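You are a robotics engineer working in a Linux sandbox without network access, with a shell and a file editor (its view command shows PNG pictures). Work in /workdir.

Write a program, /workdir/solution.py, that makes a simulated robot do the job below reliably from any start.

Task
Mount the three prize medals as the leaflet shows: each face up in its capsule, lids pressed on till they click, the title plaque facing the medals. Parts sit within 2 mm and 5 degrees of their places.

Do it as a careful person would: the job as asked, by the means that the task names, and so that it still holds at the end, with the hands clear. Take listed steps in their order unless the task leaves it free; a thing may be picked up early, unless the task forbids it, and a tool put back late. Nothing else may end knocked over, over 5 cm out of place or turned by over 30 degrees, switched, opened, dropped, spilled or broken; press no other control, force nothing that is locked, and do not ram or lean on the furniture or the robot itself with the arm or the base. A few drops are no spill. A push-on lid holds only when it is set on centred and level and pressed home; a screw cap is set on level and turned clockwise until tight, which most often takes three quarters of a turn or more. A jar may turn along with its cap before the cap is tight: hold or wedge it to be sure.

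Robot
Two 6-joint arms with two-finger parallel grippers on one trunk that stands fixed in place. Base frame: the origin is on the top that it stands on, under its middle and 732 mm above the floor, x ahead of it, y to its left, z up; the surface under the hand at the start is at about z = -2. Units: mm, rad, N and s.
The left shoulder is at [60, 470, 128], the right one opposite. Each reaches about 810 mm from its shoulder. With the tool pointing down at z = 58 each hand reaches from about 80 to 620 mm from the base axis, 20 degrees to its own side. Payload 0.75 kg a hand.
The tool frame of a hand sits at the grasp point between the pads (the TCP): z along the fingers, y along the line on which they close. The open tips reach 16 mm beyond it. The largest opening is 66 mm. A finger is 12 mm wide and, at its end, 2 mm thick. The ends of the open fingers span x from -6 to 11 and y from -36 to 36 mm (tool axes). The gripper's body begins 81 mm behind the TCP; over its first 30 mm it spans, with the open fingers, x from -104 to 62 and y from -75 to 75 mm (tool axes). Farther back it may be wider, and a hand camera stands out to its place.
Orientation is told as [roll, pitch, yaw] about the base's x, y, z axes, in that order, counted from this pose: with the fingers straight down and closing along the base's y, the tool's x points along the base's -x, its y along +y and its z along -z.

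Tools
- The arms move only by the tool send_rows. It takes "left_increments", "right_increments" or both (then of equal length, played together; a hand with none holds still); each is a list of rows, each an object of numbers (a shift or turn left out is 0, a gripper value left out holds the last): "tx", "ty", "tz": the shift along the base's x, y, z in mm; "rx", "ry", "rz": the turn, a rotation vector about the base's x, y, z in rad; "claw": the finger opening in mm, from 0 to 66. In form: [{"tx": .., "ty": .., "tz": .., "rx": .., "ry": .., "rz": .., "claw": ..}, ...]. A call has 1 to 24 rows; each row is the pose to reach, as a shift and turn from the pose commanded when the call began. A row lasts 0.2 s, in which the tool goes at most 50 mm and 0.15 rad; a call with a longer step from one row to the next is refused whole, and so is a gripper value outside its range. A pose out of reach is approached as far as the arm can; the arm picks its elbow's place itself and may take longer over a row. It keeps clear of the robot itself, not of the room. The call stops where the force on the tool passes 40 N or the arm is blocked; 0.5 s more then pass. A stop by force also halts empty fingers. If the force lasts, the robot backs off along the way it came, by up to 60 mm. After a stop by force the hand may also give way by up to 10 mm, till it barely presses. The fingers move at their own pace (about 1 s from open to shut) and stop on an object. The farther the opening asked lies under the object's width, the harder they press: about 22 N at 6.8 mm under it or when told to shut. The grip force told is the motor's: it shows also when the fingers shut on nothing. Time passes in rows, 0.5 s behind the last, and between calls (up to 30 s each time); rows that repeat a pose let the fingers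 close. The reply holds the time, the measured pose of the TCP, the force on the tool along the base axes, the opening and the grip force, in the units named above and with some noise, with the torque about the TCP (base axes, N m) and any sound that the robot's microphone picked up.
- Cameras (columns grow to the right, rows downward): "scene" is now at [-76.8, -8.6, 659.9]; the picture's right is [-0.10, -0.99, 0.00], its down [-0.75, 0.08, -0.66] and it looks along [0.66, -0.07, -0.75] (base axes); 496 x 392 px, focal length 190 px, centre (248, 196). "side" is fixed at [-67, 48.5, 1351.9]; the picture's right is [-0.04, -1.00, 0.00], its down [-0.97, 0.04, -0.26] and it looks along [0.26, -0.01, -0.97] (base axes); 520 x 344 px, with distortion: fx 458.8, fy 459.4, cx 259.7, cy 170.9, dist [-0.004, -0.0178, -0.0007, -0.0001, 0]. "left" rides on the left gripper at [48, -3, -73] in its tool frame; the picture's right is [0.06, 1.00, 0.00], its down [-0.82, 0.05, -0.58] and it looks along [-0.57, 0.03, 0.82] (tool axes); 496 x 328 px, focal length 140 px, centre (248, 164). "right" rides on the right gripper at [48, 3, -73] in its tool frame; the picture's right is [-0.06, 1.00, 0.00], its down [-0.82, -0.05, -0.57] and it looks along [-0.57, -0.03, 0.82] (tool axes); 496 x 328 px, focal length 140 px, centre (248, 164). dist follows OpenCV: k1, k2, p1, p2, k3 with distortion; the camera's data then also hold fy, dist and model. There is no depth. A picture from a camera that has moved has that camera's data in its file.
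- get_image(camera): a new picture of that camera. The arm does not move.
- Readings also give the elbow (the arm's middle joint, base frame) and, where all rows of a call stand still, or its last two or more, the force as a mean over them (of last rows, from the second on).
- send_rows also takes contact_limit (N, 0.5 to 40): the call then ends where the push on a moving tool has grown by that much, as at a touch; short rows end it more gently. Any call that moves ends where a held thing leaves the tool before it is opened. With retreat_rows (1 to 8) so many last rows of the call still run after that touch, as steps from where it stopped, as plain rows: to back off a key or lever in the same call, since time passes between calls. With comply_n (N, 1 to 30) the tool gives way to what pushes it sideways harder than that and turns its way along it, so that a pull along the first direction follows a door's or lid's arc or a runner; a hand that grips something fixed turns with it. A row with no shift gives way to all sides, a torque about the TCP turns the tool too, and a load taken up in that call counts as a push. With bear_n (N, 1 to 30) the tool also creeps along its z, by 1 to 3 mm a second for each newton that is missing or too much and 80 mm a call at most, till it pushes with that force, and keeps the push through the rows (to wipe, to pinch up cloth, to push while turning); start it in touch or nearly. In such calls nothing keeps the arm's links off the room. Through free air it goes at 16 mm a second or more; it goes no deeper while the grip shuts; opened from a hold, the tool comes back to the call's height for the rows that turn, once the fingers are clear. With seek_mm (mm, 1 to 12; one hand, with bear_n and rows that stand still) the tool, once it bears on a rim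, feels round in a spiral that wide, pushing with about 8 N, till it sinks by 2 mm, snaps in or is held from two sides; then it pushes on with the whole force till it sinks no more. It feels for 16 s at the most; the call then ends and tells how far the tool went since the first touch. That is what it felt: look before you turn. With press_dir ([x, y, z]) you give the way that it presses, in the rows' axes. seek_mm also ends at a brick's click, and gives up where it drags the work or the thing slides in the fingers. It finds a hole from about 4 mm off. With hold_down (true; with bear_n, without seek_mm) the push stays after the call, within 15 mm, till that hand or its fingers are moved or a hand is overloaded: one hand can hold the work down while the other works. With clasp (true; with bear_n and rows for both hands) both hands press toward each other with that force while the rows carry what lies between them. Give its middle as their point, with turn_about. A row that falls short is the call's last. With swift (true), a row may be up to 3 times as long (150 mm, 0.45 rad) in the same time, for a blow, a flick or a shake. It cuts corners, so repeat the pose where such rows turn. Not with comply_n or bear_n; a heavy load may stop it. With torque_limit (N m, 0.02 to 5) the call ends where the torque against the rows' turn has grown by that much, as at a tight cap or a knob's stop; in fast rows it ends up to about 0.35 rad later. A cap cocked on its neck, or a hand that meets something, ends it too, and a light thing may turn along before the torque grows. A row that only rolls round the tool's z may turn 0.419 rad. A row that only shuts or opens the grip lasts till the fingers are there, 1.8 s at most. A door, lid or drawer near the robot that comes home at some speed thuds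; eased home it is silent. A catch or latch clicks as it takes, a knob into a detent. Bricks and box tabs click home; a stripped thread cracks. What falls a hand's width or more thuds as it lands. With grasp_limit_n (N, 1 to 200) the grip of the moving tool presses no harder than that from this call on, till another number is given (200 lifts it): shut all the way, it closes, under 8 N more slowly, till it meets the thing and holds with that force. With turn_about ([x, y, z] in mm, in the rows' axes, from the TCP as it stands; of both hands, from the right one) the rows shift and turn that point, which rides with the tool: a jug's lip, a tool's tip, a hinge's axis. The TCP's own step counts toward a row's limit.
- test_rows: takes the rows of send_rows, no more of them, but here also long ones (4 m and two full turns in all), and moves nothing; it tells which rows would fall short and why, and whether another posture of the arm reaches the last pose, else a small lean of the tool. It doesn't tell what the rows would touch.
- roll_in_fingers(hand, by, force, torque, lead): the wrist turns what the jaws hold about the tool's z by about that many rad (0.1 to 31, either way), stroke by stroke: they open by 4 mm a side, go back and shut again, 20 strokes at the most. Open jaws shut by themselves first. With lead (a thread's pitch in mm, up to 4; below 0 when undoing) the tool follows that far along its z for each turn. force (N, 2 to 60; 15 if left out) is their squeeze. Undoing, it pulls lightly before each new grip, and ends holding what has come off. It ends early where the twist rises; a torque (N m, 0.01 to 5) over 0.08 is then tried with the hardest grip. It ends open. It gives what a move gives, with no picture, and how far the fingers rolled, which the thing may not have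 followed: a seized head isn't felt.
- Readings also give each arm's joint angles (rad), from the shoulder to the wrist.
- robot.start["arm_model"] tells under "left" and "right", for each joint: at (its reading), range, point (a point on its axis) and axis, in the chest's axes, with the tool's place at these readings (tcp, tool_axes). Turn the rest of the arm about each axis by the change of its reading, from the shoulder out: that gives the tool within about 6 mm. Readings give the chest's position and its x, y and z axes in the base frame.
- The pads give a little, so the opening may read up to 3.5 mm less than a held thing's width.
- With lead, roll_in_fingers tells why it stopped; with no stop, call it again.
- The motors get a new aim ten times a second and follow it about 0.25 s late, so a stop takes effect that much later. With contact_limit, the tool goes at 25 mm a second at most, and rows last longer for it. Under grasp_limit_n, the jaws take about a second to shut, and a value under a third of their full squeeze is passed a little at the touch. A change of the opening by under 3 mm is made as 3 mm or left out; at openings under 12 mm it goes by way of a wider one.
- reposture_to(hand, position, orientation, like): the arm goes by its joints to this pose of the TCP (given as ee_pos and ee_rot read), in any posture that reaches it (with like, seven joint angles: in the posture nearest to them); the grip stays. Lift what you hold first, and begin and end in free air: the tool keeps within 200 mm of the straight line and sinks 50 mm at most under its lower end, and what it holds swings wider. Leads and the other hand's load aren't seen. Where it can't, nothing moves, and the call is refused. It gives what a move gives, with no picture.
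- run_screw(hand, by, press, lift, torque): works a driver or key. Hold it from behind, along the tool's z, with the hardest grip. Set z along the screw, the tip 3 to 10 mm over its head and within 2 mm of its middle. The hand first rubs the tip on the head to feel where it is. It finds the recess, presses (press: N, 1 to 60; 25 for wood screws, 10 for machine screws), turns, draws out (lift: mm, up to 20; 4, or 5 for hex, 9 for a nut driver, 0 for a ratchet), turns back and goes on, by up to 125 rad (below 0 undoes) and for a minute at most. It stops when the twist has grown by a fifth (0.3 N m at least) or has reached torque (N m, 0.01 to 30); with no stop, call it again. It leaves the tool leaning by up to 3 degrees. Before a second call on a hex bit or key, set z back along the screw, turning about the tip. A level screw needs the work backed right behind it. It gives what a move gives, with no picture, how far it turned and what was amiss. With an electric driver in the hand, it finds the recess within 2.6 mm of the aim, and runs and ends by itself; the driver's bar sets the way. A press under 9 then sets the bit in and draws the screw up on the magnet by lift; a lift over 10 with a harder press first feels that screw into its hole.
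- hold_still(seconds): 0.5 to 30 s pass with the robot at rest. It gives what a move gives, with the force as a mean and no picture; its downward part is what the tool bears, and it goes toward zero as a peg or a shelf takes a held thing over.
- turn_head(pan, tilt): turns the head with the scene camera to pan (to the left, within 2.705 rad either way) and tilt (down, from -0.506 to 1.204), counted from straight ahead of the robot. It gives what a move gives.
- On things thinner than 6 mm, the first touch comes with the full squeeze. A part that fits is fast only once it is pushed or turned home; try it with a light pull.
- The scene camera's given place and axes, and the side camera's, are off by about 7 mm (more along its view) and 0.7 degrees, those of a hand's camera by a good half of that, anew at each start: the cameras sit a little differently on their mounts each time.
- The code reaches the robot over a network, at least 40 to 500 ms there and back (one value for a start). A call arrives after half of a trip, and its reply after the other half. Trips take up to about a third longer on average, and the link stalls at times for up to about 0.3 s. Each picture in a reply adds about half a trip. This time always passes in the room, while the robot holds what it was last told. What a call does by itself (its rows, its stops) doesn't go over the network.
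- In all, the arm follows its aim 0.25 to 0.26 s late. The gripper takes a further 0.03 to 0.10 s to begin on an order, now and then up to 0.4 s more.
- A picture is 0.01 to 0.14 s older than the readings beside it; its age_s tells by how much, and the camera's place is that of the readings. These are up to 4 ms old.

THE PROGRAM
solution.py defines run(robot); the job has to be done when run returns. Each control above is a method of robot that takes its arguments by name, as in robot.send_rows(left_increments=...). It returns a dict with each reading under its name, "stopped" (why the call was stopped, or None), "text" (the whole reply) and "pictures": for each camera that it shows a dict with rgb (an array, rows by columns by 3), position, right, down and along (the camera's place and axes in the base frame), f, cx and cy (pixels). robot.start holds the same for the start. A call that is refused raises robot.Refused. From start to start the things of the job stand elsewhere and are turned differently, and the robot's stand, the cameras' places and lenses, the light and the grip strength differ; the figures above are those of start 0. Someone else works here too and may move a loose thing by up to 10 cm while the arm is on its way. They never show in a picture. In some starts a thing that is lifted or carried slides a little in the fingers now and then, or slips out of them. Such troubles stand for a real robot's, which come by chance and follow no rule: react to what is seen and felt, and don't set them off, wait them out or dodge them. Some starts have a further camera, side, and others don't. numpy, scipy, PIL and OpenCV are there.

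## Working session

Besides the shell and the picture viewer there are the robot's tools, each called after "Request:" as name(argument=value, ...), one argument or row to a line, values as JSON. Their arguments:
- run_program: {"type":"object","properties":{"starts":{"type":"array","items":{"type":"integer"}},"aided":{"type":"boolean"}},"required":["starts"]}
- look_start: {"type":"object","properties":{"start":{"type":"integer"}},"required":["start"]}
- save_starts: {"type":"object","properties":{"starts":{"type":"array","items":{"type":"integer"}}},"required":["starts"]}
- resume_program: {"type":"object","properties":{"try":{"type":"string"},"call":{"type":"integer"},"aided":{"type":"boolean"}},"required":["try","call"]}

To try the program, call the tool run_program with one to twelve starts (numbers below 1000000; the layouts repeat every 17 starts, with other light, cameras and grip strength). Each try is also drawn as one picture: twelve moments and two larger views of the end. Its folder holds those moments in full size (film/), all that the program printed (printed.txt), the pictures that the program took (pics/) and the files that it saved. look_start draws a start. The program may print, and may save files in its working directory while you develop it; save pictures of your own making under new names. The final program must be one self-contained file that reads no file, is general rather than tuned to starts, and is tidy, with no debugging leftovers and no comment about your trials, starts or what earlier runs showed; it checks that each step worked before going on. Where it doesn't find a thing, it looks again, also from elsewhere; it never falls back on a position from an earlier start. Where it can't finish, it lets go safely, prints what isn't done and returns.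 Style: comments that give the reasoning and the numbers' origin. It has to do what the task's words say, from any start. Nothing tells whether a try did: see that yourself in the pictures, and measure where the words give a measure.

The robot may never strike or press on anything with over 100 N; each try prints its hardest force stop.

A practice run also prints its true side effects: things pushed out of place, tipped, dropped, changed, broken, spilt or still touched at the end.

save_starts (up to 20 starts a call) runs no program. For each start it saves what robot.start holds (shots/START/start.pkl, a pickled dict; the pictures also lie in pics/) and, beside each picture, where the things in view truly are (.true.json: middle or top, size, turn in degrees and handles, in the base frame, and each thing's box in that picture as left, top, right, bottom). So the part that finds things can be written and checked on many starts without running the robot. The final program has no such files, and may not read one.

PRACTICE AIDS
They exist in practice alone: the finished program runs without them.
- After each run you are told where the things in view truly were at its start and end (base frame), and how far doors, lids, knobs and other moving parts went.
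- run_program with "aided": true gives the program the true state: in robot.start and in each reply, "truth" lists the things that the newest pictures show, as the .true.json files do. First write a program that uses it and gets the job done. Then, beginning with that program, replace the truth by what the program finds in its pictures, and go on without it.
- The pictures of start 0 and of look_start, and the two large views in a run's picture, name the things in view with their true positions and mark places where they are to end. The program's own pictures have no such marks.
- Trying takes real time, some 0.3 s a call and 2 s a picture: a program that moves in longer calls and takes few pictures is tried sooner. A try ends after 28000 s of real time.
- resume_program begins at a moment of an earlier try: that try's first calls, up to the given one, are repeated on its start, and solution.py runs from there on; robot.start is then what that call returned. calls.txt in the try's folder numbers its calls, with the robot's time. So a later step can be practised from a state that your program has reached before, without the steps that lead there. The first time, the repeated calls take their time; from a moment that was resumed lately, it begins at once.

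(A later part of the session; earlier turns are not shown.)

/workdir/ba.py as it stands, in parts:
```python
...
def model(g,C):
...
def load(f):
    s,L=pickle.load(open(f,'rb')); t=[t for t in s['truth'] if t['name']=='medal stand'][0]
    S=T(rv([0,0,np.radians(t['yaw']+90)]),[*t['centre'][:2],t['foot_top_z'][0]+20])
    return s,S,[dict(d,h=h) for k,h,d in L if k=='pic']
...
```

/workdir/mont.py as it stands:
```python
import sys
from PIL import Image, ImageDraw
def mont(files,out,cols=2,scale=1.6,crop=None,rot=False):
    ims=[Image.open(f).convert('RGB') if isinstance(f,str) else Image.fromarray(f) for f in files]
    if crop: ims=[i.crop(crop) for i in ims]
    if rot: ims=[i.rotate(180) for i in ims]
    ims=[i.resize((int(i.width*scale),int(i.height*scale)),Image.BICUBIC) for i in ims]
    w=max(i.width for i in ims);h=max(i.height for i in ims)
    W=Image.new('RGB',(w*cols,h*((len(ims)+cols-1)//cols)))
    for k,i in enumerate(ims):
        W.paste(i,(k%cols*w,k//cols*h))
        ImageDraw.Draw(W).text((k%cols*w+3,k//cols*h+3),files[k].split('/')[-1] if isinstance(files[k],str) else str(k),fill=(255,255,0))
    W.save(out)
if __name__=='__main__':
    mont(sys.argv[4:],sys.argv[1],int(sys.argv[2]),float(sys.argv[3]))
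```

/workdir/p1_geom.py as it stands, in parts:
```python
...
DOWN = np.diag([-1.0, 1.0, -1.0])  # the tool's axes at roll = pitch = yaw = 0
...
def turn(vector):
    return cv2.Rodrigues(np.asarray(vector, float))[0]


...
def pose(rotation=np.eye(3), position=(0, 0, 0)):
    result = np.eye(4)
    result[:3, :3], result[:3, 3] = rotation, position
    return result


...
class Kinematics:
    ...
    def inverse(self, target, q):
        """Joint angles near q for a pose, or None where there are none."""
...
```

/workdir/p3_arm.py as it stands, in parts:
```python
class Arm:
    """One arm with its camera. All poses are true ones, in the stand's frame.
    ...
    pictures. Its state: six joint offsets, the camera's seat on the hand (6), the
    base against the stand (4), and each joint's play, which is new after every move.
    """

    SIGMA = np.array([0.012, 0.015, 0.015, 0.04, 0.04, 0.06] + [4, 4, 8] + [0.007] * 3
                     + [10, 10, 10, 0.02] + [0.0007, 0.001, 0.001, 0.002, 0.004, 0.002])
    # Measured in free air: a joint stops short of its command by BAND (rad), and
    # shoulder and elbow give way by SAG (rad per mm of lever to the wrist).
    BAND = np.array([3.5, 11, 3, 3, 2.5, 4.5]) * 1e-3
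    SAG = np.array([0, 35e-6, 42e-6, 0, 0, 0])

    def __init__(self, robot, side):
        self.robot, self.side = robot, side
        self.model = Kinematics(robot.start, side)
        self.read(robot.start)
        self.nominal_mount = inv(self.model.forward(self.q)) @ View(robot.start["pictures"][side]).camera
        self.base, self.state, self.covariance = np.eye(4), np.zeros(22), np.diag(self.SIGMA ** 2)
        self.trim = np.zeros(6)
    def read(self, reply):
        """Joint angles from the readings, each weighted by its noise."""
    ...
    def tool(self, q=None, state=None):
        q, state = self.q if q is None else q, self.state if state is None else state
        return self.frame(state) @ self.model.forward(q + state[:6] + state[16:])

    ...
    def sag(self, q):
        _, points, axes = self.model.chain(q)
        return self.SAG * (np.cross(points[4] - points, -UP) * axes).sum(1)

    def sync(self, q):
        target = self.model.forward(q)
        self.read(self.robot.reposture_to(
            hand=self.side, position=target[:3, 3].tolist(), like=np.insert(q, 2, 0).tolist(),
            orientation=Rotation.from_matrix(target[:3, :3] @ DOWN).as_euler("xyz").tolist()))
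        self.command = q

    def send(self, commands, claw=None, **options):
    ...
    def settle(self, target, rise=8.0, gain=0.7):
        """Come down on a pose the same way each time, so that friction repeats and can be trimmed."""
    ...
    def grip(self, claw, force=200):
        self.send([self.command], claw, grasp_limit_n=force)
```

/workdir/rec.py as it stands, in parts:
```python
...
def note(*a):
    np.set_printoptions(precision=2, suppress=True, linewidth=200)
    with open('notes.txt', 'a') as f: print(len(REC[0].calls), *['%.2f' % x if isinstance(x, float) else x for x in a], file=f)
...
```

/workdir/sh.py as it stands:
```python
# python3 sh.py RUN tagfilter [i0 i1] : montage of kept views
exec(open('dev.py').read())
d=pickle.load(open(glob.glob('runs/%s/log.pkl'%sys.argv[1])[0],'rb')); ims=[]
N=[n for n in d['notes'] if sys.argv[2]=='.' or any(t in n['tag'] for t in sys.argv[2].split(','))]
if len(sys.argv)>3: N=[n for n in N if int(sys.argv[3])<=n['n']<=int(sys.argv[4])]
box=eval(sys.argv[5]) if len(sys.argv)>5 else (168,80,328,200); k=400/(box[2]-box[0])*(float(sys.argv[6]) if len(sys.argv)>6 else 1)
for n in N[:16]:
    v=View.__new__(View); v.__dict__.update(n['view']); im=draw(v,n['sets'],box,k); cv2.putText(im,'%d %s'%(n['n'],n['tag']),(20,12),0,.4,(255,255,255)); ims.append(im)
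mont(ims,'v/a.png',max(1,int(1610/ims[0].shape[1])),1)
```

Request:
run_program(
  starts=[0],
  aided=true,
)

```text
start 0: the program ran to its end; ended at 316 s after 203 calls; force stops 0; side effects: medals small lid is still touched; picture: runs/012_start0/film.png
truly, at the start (base frame, mm): small capsule cup middle [248.0, 296.0, 20.0], turned -15.0 degrees; bronze prize medal middle [383.0, 2.0, 23.0], turned -96.0 degrees; large capsule cup middle [267.0, 190.0, 20.0], turned -96.0 degrees; gold prize medal middle [374.0, -87.0, 23.0], turned -96.0 degrees; medium capsule cup middle [316.0, 295.0, 20.0], turned -161.0 degrees; silver prize medal middle [393.0, 97.0, 23.0], turned -96.0 degrees; title plaque middle [428.0, 214.0, 28.0], turned -96.0 degrees; large capsule lid middle [161.0, -301.0, 10.0], turned -45.0 degrees; medium capsule lid middle [169.0, -154.0, 13.0], turned -169.0 degrees; medal stand middle [274.0, 13.0, 25.0], turned -96.0 degrees; medal board middle [319.0, 9.0, 10.0], turned -96.0 degrees; library seal press lever middle [342.0, 585.0, 130.0], turned to -0.0 degrees (shut 0.0, open 26.0); library seal press seal die middle [369.0, 582.0, 56.0], slid to -0.0 (shut 0.0, open 16.0); sleeve heat sealer bar middle [627.0, 324.0, 94.0], turned to -0.0 degrees (shut 0.0, open 24.0); medal leaflet middle [584.0, -15.0, 130.0], turned -100.0 degrees; library seal press middle [369.0, 582.0, 48.0], turned -96.0 degrees
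truly, at the end (base frame, mm): small capsule cup middle [288.0, 104.0, 42.0], turned -19.0 degrees; bronze prize medal middle [240.0, 70.0, 36.0], turned -19.0 degrees; large capsule cup middle [264.0, 15.0, 36.0], turned -98.0 degrees; gold prize medal middle [263.0, 16.0, 42.0], turned -91.0 degrees; medium capsule cup middle [316.0, 294.0, 20.0], turned -161.0 degrees; silver prize medal middle [393.0, 96.0, 23.0], turned -96.0 degrees; title plaque middle [428.0, 213.0, 28.0], turned -96.0 degrees; small capsule lid middle [270.0, 87.0, 46.0], turned 135.0 degrees; large capsule lid middle [161.0, -301.0, 10.0], turned -45.0 degrees; medium capsule lid middle [169.0, -154.0, 13.0], turned -170.0 degrees; medal stand middle [274.0, 13.0, 25.0], turned -96.0 degrees; medal board middle [318.0, 9.0, 10.0], turned -96.0 degrees; numbering press knob middle [244.0, -562.0, 73.0], turned to -0.0 degrees (shut 0.0, open 18.0); numbering press middle [248.0, -562.0, 41.0], turned -96.0 degrees; postage printer print key middle [531.0, -380.0, 128.0], slid to -0.0 (shut 0.0, open 3.0); medal leaflet middle [584.0, -15.0, 130.0], turned -100.0 degrees
truly, parts that move: library seal press lever turns from 0 (shut) to 26 (open) degrees: -0 at the start, -0 to -0 on the way, -0 at the end; library seal press seal die slides from 0 (shut) to 16 (open) mm: -0 at the start, -0 to -0 on the way, -0 at the end; sleeve heat sealer bar turns from 0 (shut) to 24 (open) degrees: -0 at the start, -0 to -0 on the way, -0 at the end; numbering press knob turns from 0 (shut) to 18 (open) degrees: -0 at the start, -0 to -0 on the way, -0 at the end; postage printer print key slides from 0 (shut) to 3 (open) mm: -0 at the start, -0 to -0 on the way, -0 at the end
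^^^^^^^^^^^^^^^^^^^^^^^^^^^
  File "solution.py", line 422, in send
    self.read(self.robot.send_rows(**{self.side + "_increments": rows}, **options))
              ~~~~~~~~~~~~~~~~~~~~^^^^^^^^^^^^^^^^^^^^^^^^^^^^^^^^^^^^^^^^^^^^^^^^
  File "solution.py", line 575, in f
    r = getattr(s._r, n)(**k); s.calls.append((n, k, r)); s._t(r); return r
           ~~~~~~~~~~~~^^
Refused: row 1 steps farther than a row can; nothing moved
```

```bash
cd /workdir && grep -v '^  File\|^    [a-z~^_]\{2\}[^u]' runs/012_start0/notes.txt | sed -n '3,200p' | cut -c1-170; python3 sh.py 012_start0 . 42 110
```

```text
22 large cup look [-0.36  0.68  0.07] 1.00
25  pre [0.06 0.1  0.09] 0.96 70 err [ 1.88 -2.11  9.59]
27  pre [-0.02 -0.09 -0.16] 0.92 60 err [-0.17  1.08  1.43]
29  pre [ 0.69 -0.68 -0.63] 0.93 59 err [ 0.29  0.58 -0.4 ]
30  grip 51.40 10.10
32   lifted held [ 1.25 -0.04 24.04] [1.65 0.04] 0.90 stand 59 0.95 at [-24.8  176.68  43.17] w 51.40 F [ 0.5  0.2 -3.5]
32 OFFSET (0, 0)
34   above held [ 1.41 -0.   24.  ] [ 1.5  -0.19] 0.90 stand 106 0.91 at [-11.77  -0.25  32.27] w 50.90 F [ 1.1 -1.   2.5]
36   hover held [ 1.44 -0.01 23.97] [ 1.39 -0.21] 0.88 stand 109 0.93 at [-10.07  -2.29  24.14] w 50.90 F [ 0.  -0.2  2.7]
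38   hover held [ 1.48 -0.02 23.93] [ 1.34 -0.13] 0.90 stand 99 0.93 at [-9.91  0.72 23.51] w 50.90 F [ 1.3 -0.7  2.7]
40   hover held [ 1.45 -0.01 23.96] [ 1.35 -0.18] 0.88 stand 97 0.93 at [-9.71  0.49 22.74] w 50.90 F [ 1.1 -0.7  2.3]
42   hover held [ 1.45 -0.02 23.97] [ 1.36 -0.19] 0.88 stand 94 0.89 at [-10.16  -0.17  22.68] w 50.90 F [ 1.8 -1.6  2.2]
44   sunk held [ 1.92 -0.24 23.79] [-2.86  0.91] 0.93 stand 94 0.90 at [-10.89   1.2   17.95] w 50.70 F [-1.9  5.7  4.2]
44    true [-9.83  0.13 17.9 ] 5 -101.00
47 cup in [ 0.18  0.08  0.08 -0.    0.   -0.  ] 0.98 true [-9.83  0.13 15.9 ] 0 -101.00
50 large medal look [-1.    0.68  0.87] 1.00
53  pre [ 0.24 -0.36 -0.53] 0.98 28 err [1.95 1.84 9.17]
55  pre [ 0.1  -0.23 -0.09] 1.00 24 err [-0.69  0.68  1.3 ]
57  pre [-0.08  0.04 -0.26] 0.96 24 err [ 0.57 -0.61  1.23]
59  pre [-0.12  0.16  0.17] 0.98 21 err [ 0.48 -0.53  0.52]
60  grip 44.80 10.70
62   lifted held [ 1.34  0.02 16.69] [-0.17 -1.36] 0.92 stand 49 0.47 at [109.03 -90.31  48.05] w 44.80 F [ 1.4  0.3 -4.8]
62 OFFSET (0, 0)
64   above held [ 1.67  0.06 16.35] [-0.53 -1.3 ] 0.75 stand 113 0.90 at [-9.24  0.57 45.26] w 44.80 F [0.2 1.4 1.8]
66   hover held [ 1.91 -0.01 15.8 ] [-1.09 -0.69] 0.86 stand 104 0.87 at [-9.41  1.35 36.74] w 44.80 F [0.5 0.6 1.9]
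68   hover held [ 1.77  0.14 16.  ] [-0.91 -0.19] 0.86 stand 108 0.89 at [-9.01 -0.53 33.27] w 44.80 F [1.6 2.1 1.3]
70   hover held [ 1.89 -0.03 15.88] [-1.12 -0.39] 0.94 stand 109 0.89 at [-9.88  0.36 35.94] w 44.80 F [0.5 0.9 2.2]
72   sunk held [ 1.76  0.05 16.05] [-0.94 -0.66] 0.94 stand 110 0.91 at [-10.37   0.03  33.32] w 44.60 F [1.1 0.9 4.4]
72    true [-9.83  0.13 32.9 ] 1 -96.00
75 medal true [-9.93  1.13 27.9 ] 0 -91.00
78 small cup look [-0.38 -1.03 -0.44] 1.00
81  pre [-0.52  0.94 -0.17] 0.98 18 err [ 1.4  -1.85 10.67]
83  pre [-0.16  0.07  0.21] 0.97 17 err [-0.28  0.43  0.04]
84  grip 37.30 11.30
86   lifted held [ 1.25 -0.1  24.55] [ 0.79 -0.06] 0.85 stand 18 0.86 at [-56.25 278.35  44.39] w 37.10 F [ 0.4  0.2 -3.2]
88   above held [ 1.24 -0.1  24.36] [0.75 0.14] 0.96 stand 66 0.76 at [-6.81 75.62 32.77] w 37.10 F [1.  1.  2.2]
90   hover held [ 1.28 -0.13 24.33] [0.69 0.31] 0.91 stand 65 0.74 at [-8.69 74.28 24.31] w 37.10 F [ 0.8 -0.9  3.1]
92   hover held [ 1.26 -0.11 24.36] [0.72 0.21] 0.94 stand 59 0.72 at [-10.18  75.13  22.45] w 37.10 F [0.5 0.3 2.2]
94   hover held [ 1.26 -0.11 24.35] [0.74 0.15] 0.92 stand 59 0.84 at [-10.97  76.41  23.14] w 37.10 F [ 2.1 -0.8  2.6]
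96   hover held [ 1.23 -0.1  24.38] [0.73 0.17] 0.95 stand 62 0.84 at [-9.66 76.67 23.95] w 37.10 F [ 1.1 -0.9  2.2]
98   sunk held [ 2.4  -0.13 23.98] [-5.32 -0.06] 0.96 stand 58 0.83 at [-10.94  77.58  17.57] w 37.10 F [ 2.4 -0.9  8.1]
101 cup in [ 0.04  0.7  -0.85 -0.01 -0.01  0.  ] 1.00 true [-10.81  76.45  15.9 ] 0 -32.00
103 small medal look [-0.65 -0.07 -0.63] 0.96
106  pre [ 0.94 -0.7  -0.87] 0.98 29 err [ 2.6  -0.42  8.43]
108  pre [-0.51  0.39 -0.39] 0.92 23 err [-2.   -0.02 -1.32]
110  pre [-0.2  -0.34 -0.16] 0.98 20 err [-0.53  0.21  0.92]
112  pre [ 0.29 -0.09 -0.05] 1.00 21 err [0.37 0.14 1.19]
114  pre [-0.08  0.41  0.48] 0.98 21 err [-0.4   0.28 -4.34]
115  grip 30.60 10.40
117   lifted held [ 1.62 -0.16 12.51] [-2.34  0.91] 1.00 stand 69 0.78 at [108.93  -0.37  49.57] w 30.60 F [-3.   4.2 -3.6]
119   above held [ 1.71 -0.39 12.49] [-2.16  2.35] 0.87 stand 53 0.74 at [-7.54 76.34 43.16] w 30.60 F [-0.2 -0.7  2.7]
121   hover held [ 1.91 -0.19 12.04] [-2.17  0.79] 0.97 stand 52 0.73 at [-9.34 75.77 36.99] w 30.60 F [-0.1  1.8  5.1]
123   hover held [ 2.1  -0.25 11.75] [-2.73  1.13] 1.00 stand 55 0.79 at [-9.64 76.66 36.63] w 30.60 F [0.2 1.3 6.4]
125   hover held [ 2.19 -0.2  11.57] [-2.87  1.01] 1.00 stand 50 0.70 at [-9.74 75.58 36.83] w 30.60 F [ 0.9 -0.4 11.2]
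127   hover held [ 2.25 -0.31 11.49] [-3.08  1.68] 1.00 stand 57 0.80 at [-10.38  75.62  36.83] w 30.60 F [ 0.6  1.  11.6]
129   sunk held [ 2.27 -0.21 11.44] [-3.16  1.  ] 1.00 stand 56 0.79 at [-10.21  75.36  36.89] w 30.60 F [-1.2  4.9 18.5]
129    true [-9.5  73.57 37.9 ] 4 -92.00
132 medal true [-38.45  52.43  21.9 ] 180 -19.00
135 small lid look [-2.05 -0.01  1.  ] 0.97
138  pre [ 0.6   0.16 -1.64] 0.94 22 err [ 1.79  1.03 11.25]
140  pre [-0.01 -0.12 -0.7 ] 0.91 20 err [-0.18  0.84  0.63]
142  pre [ 0.06 -0.1  -0.23] 0.95 16 err [ 0.39 -0.55  0.18]
143  grip 43.00 10.30
145   lifted held [ 4.07 -0.02 18.67] [-1.86  0.69] 0.93 stand 28 0.53 at [ 125.26 -197.28   41.67] w 43.00 F [ 0.9 -0.8 -3.8]
148   down held [ 3.87  0.13 18.25] [-0.49 -0.79] 0.80 stand 29 0.81 at [-122.54    3.24  -13.87] w 43.00 F [-0.1  0.7  4.1]
151 lid true [-122.89    4.34  -14.1 ] 0 123.00
154 small lid look [-0.61  2.24  1.55] 1.00
157  pre [ 0.37  0.42 -2.62] 0.98 43 err [ 2.03 -2.04 11.85]
159  pre [ 0.41  0.25 -0.51] 0.97 40 err [-0.51 -0.92  1.27]
161  pre [ 0.18  0.04 -0.24] 0.97 36 err [-0.32  0.24 -0.19]
162  grip 43.00 10.70
164   lifted held [ 2.46 -0.26 18.01] [-1.03  0.14] 0.96 stand 62 0.68 at [-124.16    7.36   25.47] w 43.00 F [ 0.8 -0.1 -4.2]
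166   above held [ 2.55 -0.19 17.78] [-1.14  0.05] 0.96 stand 67 0.75 at [-10.39  75.64  44.09] w 43.00 F [ 0.9 -0.7  2.6]
168   hover held [ 2.8  -0.09 17.58] [-2.47 -0.64] 0.95 stand 71 0.80 at [-10.58  74.48  36.95] w 43.00 F [-0.9  1.2  4.3]
170   hover held [ 3.16 -0.14 17.6 ] [-4.77 -0.49] 0.87 stand 68 0.76 at [-8.53 76.26 36.98] w 43.00 F [ 1.9 -1.6  6.4]
172   hover held [ 3.31 -0.01 17.63] [-6.18 -1.12] 0.91 stand 67 0.77 at [-10.11  76.64  36.66] w 43.00 F [ 0.6 -0.5  6.8]
174   hover held [ 3.66  0.11 17.42] [-8.08 -1.78] 0.80 stand 65 0.75 at [-9.66 77.12 36.59] w 43.00 F [ 0.1 -0.7  6.3]
176   hover held [ 3.95  0.21 17.37] [-10.    -2.42] 0.80 stand 65 0.71 at [-10.28  75.69  36.41] w 43.00 F [ 0.3 -0.1  7. ]
178   sunk held [ 4.08  1.1  15.68] [-6.15 -2.38] 0.49 stand 68 0.76 at [-9.21 76.7  33.6 ] w 43.40 F [-2.2  4.  14.7]
178    true [-8.51 73.67 37.9 ] 8 140.00 ints allow a turn about the tool's z of: [2.967, -3.142]
chest position: [0.1, 0.1, 128.1]
chest axes: [[1.0, 0.0, 0.0001], [0.0, 1.0, 0.0001], [-0.0001, -0.0001, 1.0]]
head pan, tilt: [-0.103, 0.848]
181 lid true [-11.39  72.37  30.9 ] 50 142.00
186 press [-6.8  79.59 38.68] [3.7 0.7 8.3] None None [-13.59  74.15  30.9 ] 46 137.00 []
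188 press [-6.9  79.22 39.81] [ 4.  -0.7 10. ] None None [-13.48  73.15  30.9 ] 49 135.00 []
190 press [-6.53 79.45 39.44] [ 1.   5.4 13.7] None None [-12.49  73.26  30.9 ] 49 135.00 []
192 press [-6.47 79.43 39.42] [ 1.2  5.7 18.2] None None [-12.49  73.26  30.9 ] 49 135.00 []
194 press [-6.41 79.35 39.36] [-0.7  7.  21.3] None None [-12.49  73.26  30.9 ] 49 135.00 []
196 press [-6.32 79.29 39.35] [ 0.3  7.  25.6] None None [-12.49  73.26  30.9 ] 49 135.00 []
198 press [-6.14 79.02 39.27] [-0.2  8.6 29. ] None None [-12.49  73.26  30.9 ] 48 135.00 []
200 press [-5.81 78.79 39.01] [-1.8 10.1 30.1] None None [-12.49  73.26  30.9 ] 48 135.00 []
202 press [-4.87 78.03 37.99] [-2.3 10.9 33.3] None None [-11.39  72.37  29.9 ] 46 135.00 []
202 Traceback (most recent call last):
         ~~~~^^^
    a.move(shifted(a.tool(), 30 * UP), speed=12); v = a.look(); note('lid true', *true(robot, lid2)); keep('lid', v)
              ~~~~~~~~~~~~~~~~~~~~^^^^^^^^^^^^^^^^^^^^^^^^^^^^^^^^^^^^^^^^^^^^^^^^
    r = getattr(s._r, n)(**k); s.calls.append((n, k, r)); s._t(r); return r
           ~~~~~~~~~~~~^^
Refused: row 1 steps farther than a row can; nothing moved
```

View /workdir/v/a.png

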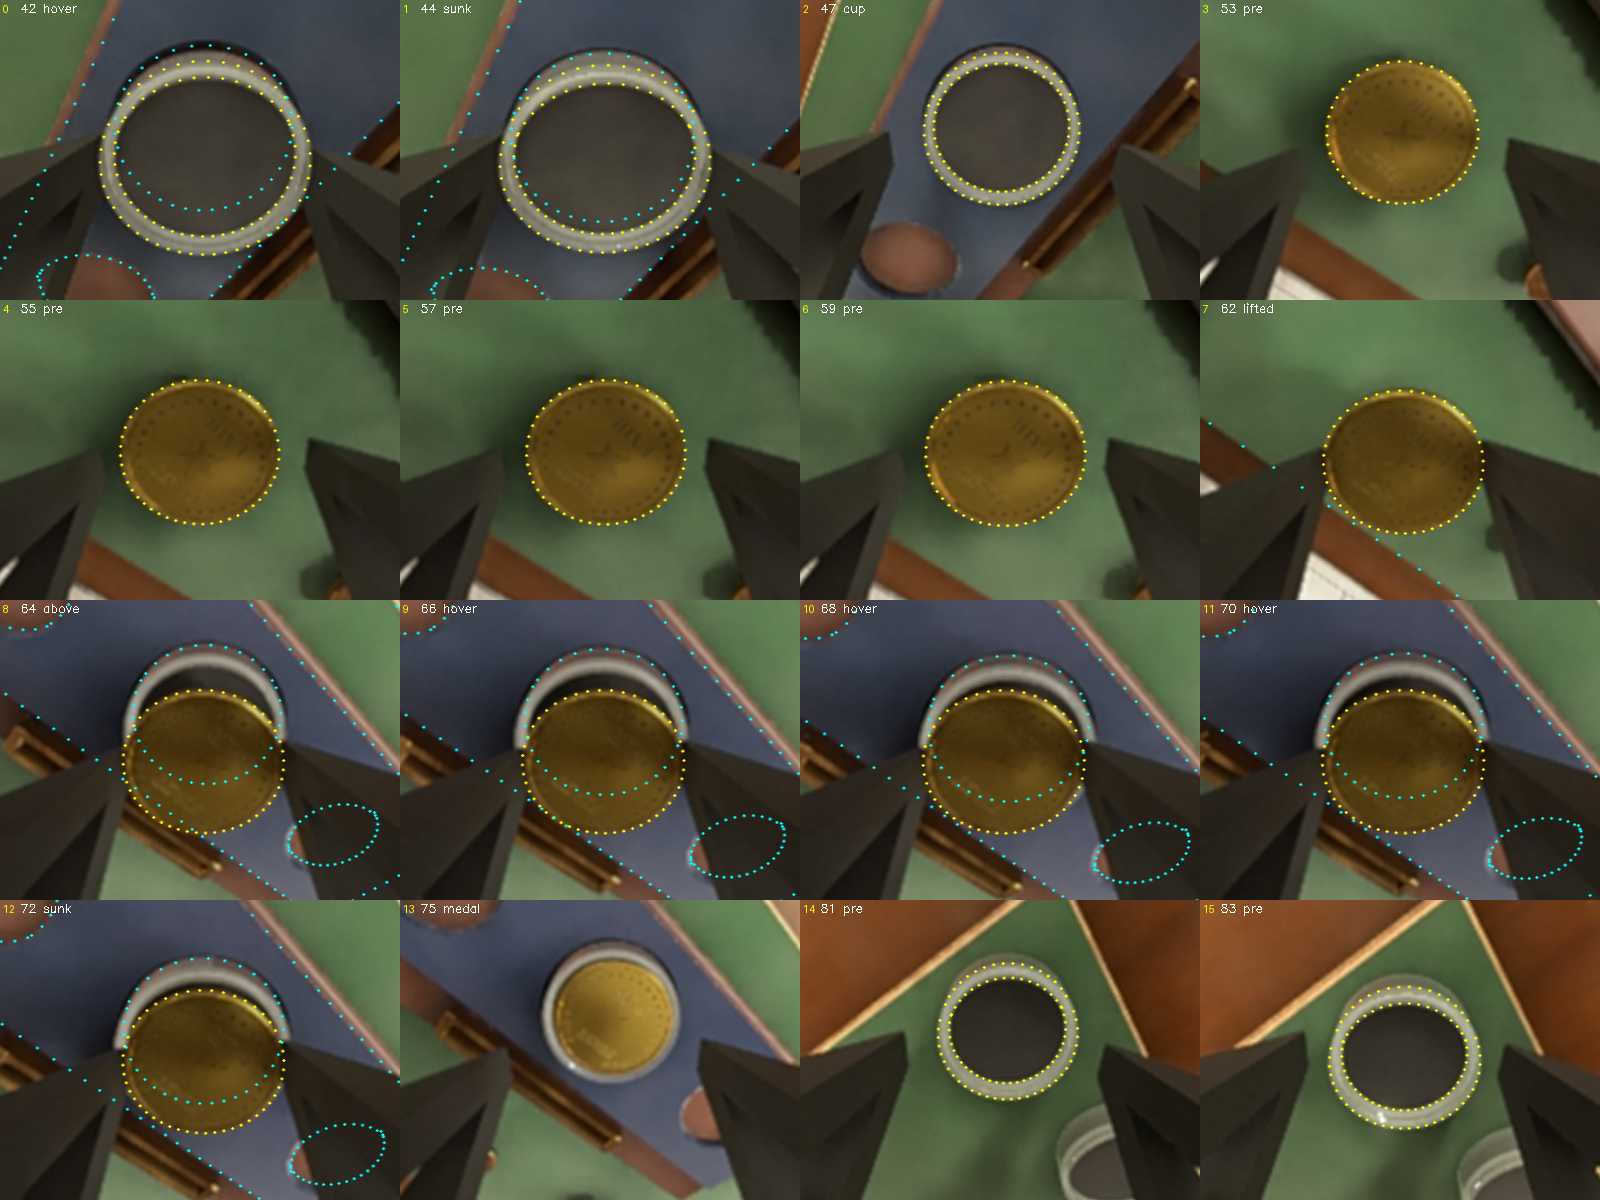

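```bash
cd /workdir
cat > t.py <<'E'
exec(open('dev.py').read())
d=pickle.load(open('runs/012_start0/log.pkl','rb')); last={}
for i,(n,k,r) in enumerate(d['calls']):
    if n!='send_rows': continue
    h=[x for x in k if 'increments' in x][0].split('_')[0]; q=np.array(r[h+'_joint angles'])[[0,1,3,4,5,6]]; p=np.array(r[h+'_ee_pos'])
    if h in last and ('grasp_limit_n' in k or 102<i<116 or 50<i<60): print(i+1,h,'grip' if 'grasp_limit_n' in k else '',p-last[h][1],(q-last[h][0])*1e3,'r=%.0f'%np.hypot(p[0]-60,abs(p[1]-(470 if h=='left' else -470))),r[h+'_gripper_width'],round(r['clock']-last[h][2],1), q if i in(103,52) else '')
    last[h]=q,p,r['clock']
E
python3 t.py
```

```text
30 left grip [-1.1  1.2 -1.5] [0. 3. 0. 2. 5. 0.] r=351 51.4 2.0 
45 left grip [-0.3  1.2 -4.2] [-1.  9.  0.  0.  3.  0.] r=502 59.7 1.3 
52 right  [-0.4  1.5 -8.4] [  2.  13.   3.   2. -16.   0.] r=502 60.0 2.7 
54 right  [-2.8 -0.6 -7.8] [  5.   6.  21.  -7. -23.  10.] r=500 60.0 3.0 
56 right  [ 1.2 -1.4 -0.2] [ -5.  -2.   2.   3.   2. -10.] r=500 60.0 2.9 
58 right  [-0.2  0.  -0.4] [ 1.  3. -3.  2.  2.  0.] r=499 60.0 3.0 
60 right grip [-1.2  0.  -2.3] [ 2.  4.  3.  0. -2.  3.] r=499 44.8 2.1 
73 right grip [ 0.9 -1.3 -0.5] [-2.  2. -2. -2.  7.  3.] r=530 55.7 1.5 
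84 left grip [-0.5  0.2 -1.5] [2. 4. 0. 0. 2. 9.] r=259 37.3 1.7 
99 left grip [-0.8  2.4 -4.4] [ 0. 10.  0.  0.  9.  0.] r=436 48.2 1.4 
104 left  [  1.7  -2.2 -47.6] [   0.    8.  143.   -1. -157.    0.] r=575 46.1 1.9 [0.97 0.88 0.76 0.02 1.47 0.01]
105 left  [ 1.9 -0.2 -3.1] [ -2.  -1.  16.   1. -22.  -2.] r=576 46.1 2.7 
107 left  [ -4.6   0.3 -10.2] [  7.   0.  31.  -3. -23.   0.] r=573 46.1 2.9 
109 left  [1.5 0.4 2.1] [ -3.   5. -17.   2.  14.  10.] r=574 46.1 2.9 
111 left  [ 0.8 -0.2  0.6] [-2. -2.  3.  0. -5. -8.] r=574 46.1 3.0 
113 left  [-0.6 -0.1 -5.4] [  0.   0.  16.   3. -16.   0.] r=574 46.1 2.9 
115 left grip [-0.2  0.3 -1.2] [ 2.  7. -9. -2.  9.  0.] r=574 30.6 2.1 
116 left  [-0.2  1.7 41.5] [  -2.   -7. -124.   -1.  143.    1.] r=572 30.6 2.4 
130 left grip [ -4.   -0.6 -11.2] [ 7. 23.  7.  5. -9.  0.] r=438 41.4 1.4 
143 right grip [ 0.4  0.4 -0.5] [ 0.  0.  2.  0. -7.  3.] r=428 43.0 1.8 
149 right grip [ 1.5 -0.5 -1.6] [-2.  1.  2. -2. -2.  0.] r=516 59.8 1.4 
162 left grip [-0.5  0.4 -1.3] [0. 3. 0. 1. 0. 0.] r=454 43.0 1.7 
179 left grip [-4.6 -2.5  0.1] [10.  2. -3.  7.  7.  0.] r=439 53.8 1.4 
```

```bash
cd /workdir && cat > x2.py <<'E'

def run(robot):
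    for side,sg in(('right',-1),('left',1)):
        a=Arm(robot,side)
        for r,ang in ((520,1.0),(330,.7)):
            T=pose(turn([0,0,-sg*ang])@DOWN,[60+r*np.cos(ang),sg*(470-r*np.sin(ang)),110])
            qt=a.model.inverse(T,a.q); a.sync(qt-a.sag(qt)); note(side,r,'sag',a.sag(qt)*1e3)
            for mode in ('edge','edgegrip','centre','centregrip','upedge'):
                a.trim[:]=0; a.settle(T,rise=-8 if mode=='upedge' else 8); e=(a.q-qt)*1e3; o=[]; p=a.tool()[:3,3]; R=turn([0,0,sg*ang])
                if 'centre' in mode: a.send([qt-a.sag(qt)+(a.q-qt)]); o.append(R@(a.tool()[:3,3]-p))
                q0=a.q
                for k in range(3):
                    if 'grip' in mode: a.grip((30,60,30)[k],12)
                    else: a.read(robot.hold_still(seconds=(.5,1.5,4)[k]))
                    o.append(R@(a.tool()[:3,3]-p))
                np.set_printoptions(precision=1); note(' %-10s'%mode,np.round(e).astype(int),*[np.round(x,1) for x in o],np.round((a.q-q0)*1e3).astype(int))
        a.sync(a.model.inverse(pose(DOWN,[290,sg*430,240]),a.q))
E
./mk.sh x2.py
```

```text
(no output)
```

Request:
run_program(
  starts=[0],
)

```text
start 0: the program ran to its end; ended at 204 s after 94 calls; force stops 0; side effects: none; picture: runs/013_start0/film.png
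truly, at the start (base frame, mm): small capsule cup middle [248.0, 296.0, 20.0], turned -15.0 degrees; bronze prize medal middle [383.0, 2.0, 23.0], turned -96.0 degrees; large capsule cup middle [267.0, 190.0, 20.0], turned -96.0 degrees; gold prize medal middle [374.0, -87.0, 23.0], turned -96.0 degrees; medium capsule cup middle [316.0, 295.0, 20.0], turned -161.0 degrees; silver prize medal middle [393.0, 97.0, 23.0], turned -96.0 degrees; title plaque middle [428.0, 214.0, 28.0], turned -96.0 degrees; large capsule lid middle [161.0, -301.0, 10.0], turned -45.0 degrees; medium capsule lid middle [169.0, -154.0, 13.0], turned -169.0 degrees; medal stand middle [274.0, 13.0, 25.0], turned -96.0 degrees; medal board middle [319.0, 9.0, 10.0], turned -96.0 degrees; library seal press lever middle [342.0, 585.0, 130.0], turned to -0.0 degrees (shut 0.0, open 26.0); library seal press seal die middle [369.0, 582.0, 56.0], slid to -0.0 (shut 0.0, open 16.0); sleeve heat sealer bar middle [627.0, 324.0, 94.0], turned to -0.0 degrees (shut 0.0, open 24.0); medal leaflet middle [584.0, -15.0, 130.0], turned -100.0 degrees; library seal press middle [369.0, 582.0, 48.0], turned -96.0 degrees
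truly, at the end (base frame, mm): small capsule cup middle [248.0, 296.0, 20.0], turned -15.0 degrees; bronze prize medal middle [383.0, 2.0, 23.0], turned -96.0 degrees; large capsule cup middle [267.0, 190.0, 20.0], turned -96.0 degrees; gold prize medal middle [374.0, -87.0, 23.0], turned -96.0 degrees; medium capsule cup middle [316.0, 295.0, 20.0], turned -161.0 degrees; silver prize medal middle [393.0, 97.0, 23.0], turned -96.0 degrees; title plaque middle [428.0, 214.0, 28.0], turned -96.0 degrees; small capsule lid middle [381.0, -193.0, 16.0], turned 84.0 degrees; large capsule lid middle [161.0, -301.0, 10.0], turned -45.0 degrees; medium capsule lid middle [169.0, -154.0, 13.0], turned -169.0 degrees; library seal press lever middle [342.0, 585.0, 130.0], turned to -0.0 degrees (shut 0.0, open 26.0); numbering press knob middle [244.0, -562.0, 73.0], turned to -0.0 degrees (shut 0.0, open 18.0); library seal press seal die middle [369.0, 582.0, 56.0], slid to -0.0 (shut 0.0, open 16.0); numbering press middle [248.0, -562.0, 41.0], turned -96.0 degrees; postage printer print key middle [531.0, -380.0, 128.0], slid to -0.0 (shut 0.0, open 3.0); library seal press middle [369.0, 582.0, 48.0], turned -96.0 degrees
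truly, parts that move: library seal press lever turns from 0 (shut) to 26 (open) degrees: -0 at the start, -0 to -0 on the way, -0 at the end; library seal press seal die slides from 0 (shut) to 16 (open) mm: -0 at the start, -0 to -0 on the way, -0 at the end; sleeve heat sealer bar turns from 0 (shut) to 24 (open) degrees: -0 at the start, -0 to -0 on the way, -0 at the end; postage printer print key slides from 0 (shut) to 3 (open) mm: -0 at the start, -0 to -0 on the way, -0 at the end; numbering press knob turns from 0 (shut) to 18 (open) degrees: -0 at the start, -0 to -0 on the way, -0 at the end
```

```bash
cd /workdir && cat runs/013_start0/notes.txt
```

```text
1 right 520 sag [ 0.   18.19 12.54  0.    0.   -0.  ]
5  edge       [-3  0 -5  2 -1 -1] [0. 0. 0.] [0. 0. 0.] [-0.  0. -0.] [0 0 0 0 0 0]
9  edgegrip   [-2  3 -5  2 -5  2] [-0.7  0.6 -2.2] [-0.7  0.6 -2.2] [-0.7  0.6 -2.2] [1 4 1 2 3 1]
14  centre     [-2  5 -9  0 -2  4] [-0.6  0.4  0.6] [-0.6 -0.1  0.6] [-0.6 -0.1  0.6] [-0.6 -0.1  0.6] [ 0  0  0 -3  0  2]
19  centregrip [-2  5 -8  2  2  3] [-0.1  0.4 -0. ] [ 0.4 -0.  -0. ] [ 0.3  0.5 -0. ] [ 0.3  0.5 -1.2] [ 0  0  4  2 -6  0]
23  upedge     [-4  5  1  2  4  3] [0. 0. 0.] [0. 0. 0.] [ 0.  -0.   0.1] [0 0 0 0 0 0]
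24 right 330 sag [ 0.   11.54 11.56  0.    0.   -0.  ]
28  edge       [ 2  1 -9  0  1 10] [0. 0. 0.] [0. 0. 0.] [0. 0. 0.] [0 0 0 0 0 0]
32  edgegrip   [  0   7 -12   3   2  -1] [0. 0. 0.] [-0.8  0.  -1.7] [-1.   0.1 -1.7] [ 0  0  6  0 -5  2]
37  centre     [ 0  3 -6  3  0  3] [-0.1 -0.1 -0. ] [ 0.  -0.1  0. ] [ 0.  -0.1  0. ] [ 0.  -0.1  0. ] [0 0 0 0 0 0]
42  centregrip [-1  4 -7  0  0  4] [ 0.1  0.  -0.1] [ 0.1  0.  -0.1] [ 0.1  0.  -0.1] [ 0.1  0.  -0.1] [0 0 0 0 0 0]
46  upedge     [ 1  1  3  0 -2  3] [0. 0. 0.] [ 0. -0.  0.] [ 0. -0.  0.] [ 0  0 -1  0  1  0]
48 left 520 sag [ 0.   18.21 12.54 -0.    0.   -0.  ]
52  edge       [ 1  1 -5  0 -4  3] [0. 0. 0.] [0. 0. 0.] [0. 0. 0.] [0 0 0 0 0 0]
56  edgegrip   [ 0  2 -5  2 -1  1] [0. 0. 0.] [0. 0. 0.] [0. 0. 0.] [0 0 0 0 0 0]
61  centre     [  0   5 -14   3   3   1] [-0.2  0.2 -0.4] [-0.1  0.1 -0.4] [-0.1  0.1 -0.4] [-0.1  0.1 -0.4] [0 0 0 0 0 0]
66  centregrip [ 0  2  0  2 -4  1] [-0.  -0.1 -0. ] [-0.  -0.1 -0. ] [ 0.5 -0.3 -0.2] [ 0.6 -0.2 -0.2] [ 0  0  0  0 -4  0]
70  upedge     [1 6 2 2 1 3] [0. 0. 0.] [0. 0. 0.] [ 0. -0.  0.] [0 0 0 0 0 1]
71 left 330 sag [ 0.   11.55 11.56 -0.    0.   -0.  ]
75  edge       [ 0  1 -1  3 -8 -2] [0. 0. 0.] [0. 0. 0.] [0. 0. 0.] [0 0 0 0 0 0]
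79  edgegrip   [ 1  0 -4  0 -5 -1] [0. 0. 0.] [-0.4 -0.3 -1.8] [-0.4 -0.7 -1.8] [ 1  6 -1  2  3  7]
84  centre     [ 0  2 -3  3 -7  1] [-0.2  0.1 -0.2] [-0.3  0.2 -0.2] [-0.3  0.2 -0.2] [-0.3  0.2 -0.2] [0 0 0 0 0 0]
89  centregrip [  2   9 -12   0   1   3] [ 0.2  0.2 -0. ] [ 0.3  0.3 -0. ] [ 1.  -0.3 -0.1] [ 1.1  0.7 -0.2] [-1  1  0 -2 -4  0]
93  upedge     [ 2 -1  3  5  0  1] [0. 0. 0.] [0. 0. 0.] [0. 0. 0.] [0 0 0 0 0 0]
```

```bash
cd /workdir && sed -i 's/BAND = np.array(\[3.5, 11, 3, 3, 2.5, 4.5\])/BAND = np.array([3.5, 11, 7, 2, 1.5, 2.5])/; s/SAG = np.array(\[0, 35e-6, 42e-6/SAG = np.array([0, 41e-6, 35e-6/' p3_arm.py && cat > x2.py <<'E'

def run(robot):
    for side,sg in(('right',-1),):
        a=Arm(robot,side); J=lambda:np.array(a.reply[side+'_joint angles'])[[0,1,3,4,5,6]]
        for r,ang in ((520,1.0),):
            T=pose(turn([0,0,-sg*ang])@DOWN,[60+r*np.cos(ang),sg*(470-r*np.sin(ang)),110])
            qt=a.model.inverse(T,a.q); a.sync(qt-a.sag(qt)); note(side,r,'sag',a.sag(qt)*1e3)
            for mode,n in (('edge',1),('edge',1),('edge',12),('centre',1),('centre',12)):
                a.trim[:]=0; a.settle(T); note(mode,n,np.round((J()-qt)*1e3).astype(int)); q0=J()
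                if 'centre' in mode: a.send([qt-a.sag(qt)+(a.q-qt)])
                o=[]
                for k in range(8):
                    a.send([a.command]*n); o.append(np.round((J()-q0)*1e3).astype(int))
                note('  ',*[','.join(map(str,x)) for x in o])
            for j in (1,0,4):
                a.settle(T); a.send([qt-a.sag(qt)+(a.q-qt)]); q0=J(); c=a.command; o=[]
                for k in range(1,25):
                    a.send([c+np.eye(6)[j]*k*(.001 if j==1 else .0005)]*2); o.append(int(round((J()-q0)[j]*1e3)))
                note('ramp',j,*o)
E
./mk.sh x2.py
```

```text
(no output)
```

Request:
run_program(
  starts=[0],
)

```text
start 0: the program ran to its end; ended at 176 s after 126 calls; force stops 0; side effects: none; picture: runs/014_start0/film.png
truly, at the start (base frame, mm): small capsule cup middle [248.0, 296.0, 20.0], turned -15.0 degrees; bronze prize medal middle [383.0, 2.0, 23.0], turned -96.0 degrees; large capsule cup middle [267.0, 190.0, 20.0], turned -96.0 degrees; gold prize medal middle [374.0, -87.0, 23.0], turned -96.0 degrees; medium capsule cup middle [316.0, 295.0, 20.0], turned -161.0 degrees; silver prize medal middle [393.0, 97.0, 23.0], turned -96.0 degrees; title plaque middle [428.0, 214.0, 28.0], turned -96.0 degrees; large capsule lid middle [161.0, -301.0, 10.0], turned -45.0 degrees; medium capsule lid middle [169.0, -154.0, 13.0], turned -169.0 degrees; medal stand middle [274.0, 13.0, 25.0], turned -96.0 degrees; medal board middle [319.0, 9.0, 10.0], turned -96.0 degrees; library seal press lever middle [342.0, 585.0, 130.0], turned to -0.0 degrees (shut 0.0, open 26.0); library seal press seal die middle [369.0, 582.0, 56.0], slid to -0.0 (shut 0.0, open 16.0); sleeve heat sealer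 bar middle [627.0, 324.0, 94.0], turned to -0.0 degrees (shut 0.0, open 24.0); medal leaflet middle [584.0, -15.0, 130.0], turned -100.0 degrees; library seal press middle [369.0, 582.0, 48.0], turned -96.0 degrees
truly, at the end (base frame, mm): small capsule cup middle [248.0, 296.0, 20.0], turned -15.0 degrees; bronze prize medal middle [383.0, 2.0, 23.0], turned -96.0 degrees; large capsule cup middle [267.0, 190.0, 20.0], turned -96.0 degrees; gold prize medal middle [374.0, -87.0, 23.0], turned -96.0 degrees; medium capsule cup middle [316.0, 295.0, 20.0], turned -161.0 degrees; silver prize medal middle [393.0, 97.0, 23.0], turned -96.0 degrees; title plaque middle [428.0, 214.0, 28.0], turned -96.0 degrees; small capsule lid middle [381.0, -193.0, 16.0], turned 84.0 degrees; large capsule lid middle [161.0, -301.0, 10.0], turned -45.0 degrees; medium capsule lid middle [169.0, -154.0, 13.0], turned -169.0 degrees; medal board middle [319.0, 9.0, 10.0], turned -96.0 degrees; medal stand middle [274.0, 13.0, 25.0], turned -96.0 degrees; medal leaflet middle [584.0, -15.0, 130.0], turned -100.0 degrees; library seal press lever middle [342.0, 585.0, 130.0], turned to -0.0 degrees (shut 0.0, open 26.0); library seal press seal die middle [369.0, 582.0, 56.0], slid to -0.0 (shut 0.0, open 16.0); sleeve heat sealer bar middle [627.0, 324.0, 94.0], turned to -0.0 degrees (shut 0.0, open 24.0)
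truly, parts that move: library seal press lever turns from 0 (shut) to 26 (open) degrees: -0 at the start, -0 to -0 on the way, -0 at the end; library seal press seal die slides from 0 (shut) to 16 (open) mm: -0 at the start, -0 to -0 on the way, -0 at the end; sleeve heat sealer bar turns from 0 (shut) to 24 (open) degrees: -0 at the start, -0 to -0 on the way, -0 at the end
```

```bash
cd /workdir && cat runs/014_start0/notes.txt
```

```text
1 right 520 sag [ 0.   21.31 10.45  0.    0.   -0.  ]
2 edge 1 [-3 -2  0  2  2 -1]
10    0,0,0,0,0,0 0,0,0,0,0,0 0,0,0,0,0,0 0,0,0,0,0,0 0,0,0,0,0,0 0,0,0,0,0,0 0,0,0,0,0,0 0,0,0,0,0,0
11 edge 1 [-3  1 -2  3  0 -1]
19    0,0,0,0,0,0 0,0,0,0,0,0 0,0,0,0,0,0 0,0,0,0,0,0 0,0,0,0,0,0 0,0,0,0,0,0 0,0,0,0,0,0 0,0,0,0,0,0
20 edge 12 [-2  0  2  0 -3 -2]
28    0,0,0,0,0,0 0,0,0,0,0,0 0,0,0,0,0,0 0,0,0,0,0,0 0,0,0,0,0,0 0,0,0,0,0,0 0,0,0,0,0,0 0,0,0,0,0,0
29 centre 1 [-2  1 -9  2  5 -1]
38    0,0,0,0,6,0 0,0,0,0,6,0 0,0,0,0,6,0 0,0,0,0,6,0 0,0,0,0,6,0 0,0,0,0,6,0 0,0,0,0,6,0 0,0,0,0,6,0
39 centre 12 [-2  1 -2  2 -2  1]
48    0,0,-3,1,-1,0 0,0,-3,1,-1,0 0,0,-3,1,-1,0 0,0,-3,1,-1,0 0,0,-3,1,-1,0 0,0,-3,1,-1,0 0,0,-3,1,-1,0 0,0,-3,1,-1,0
74 ramp 1 0 0 0 0 0 0 0 0 0 0 0 0 0 0 2 2 4 4 7 7 7 14 16 16
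100 ramp 0 0 0 0 0 0 0 0 0 0 0 0 2 2 2 2 2 2 2 5 5 5 5 5 5
126 ramp 4 0 -2 -2 -3 -3 -5 -3 -3 -3 0 0 0 0 0 0 -2 -2 -2 -2 -3 -3 2 2 2
```

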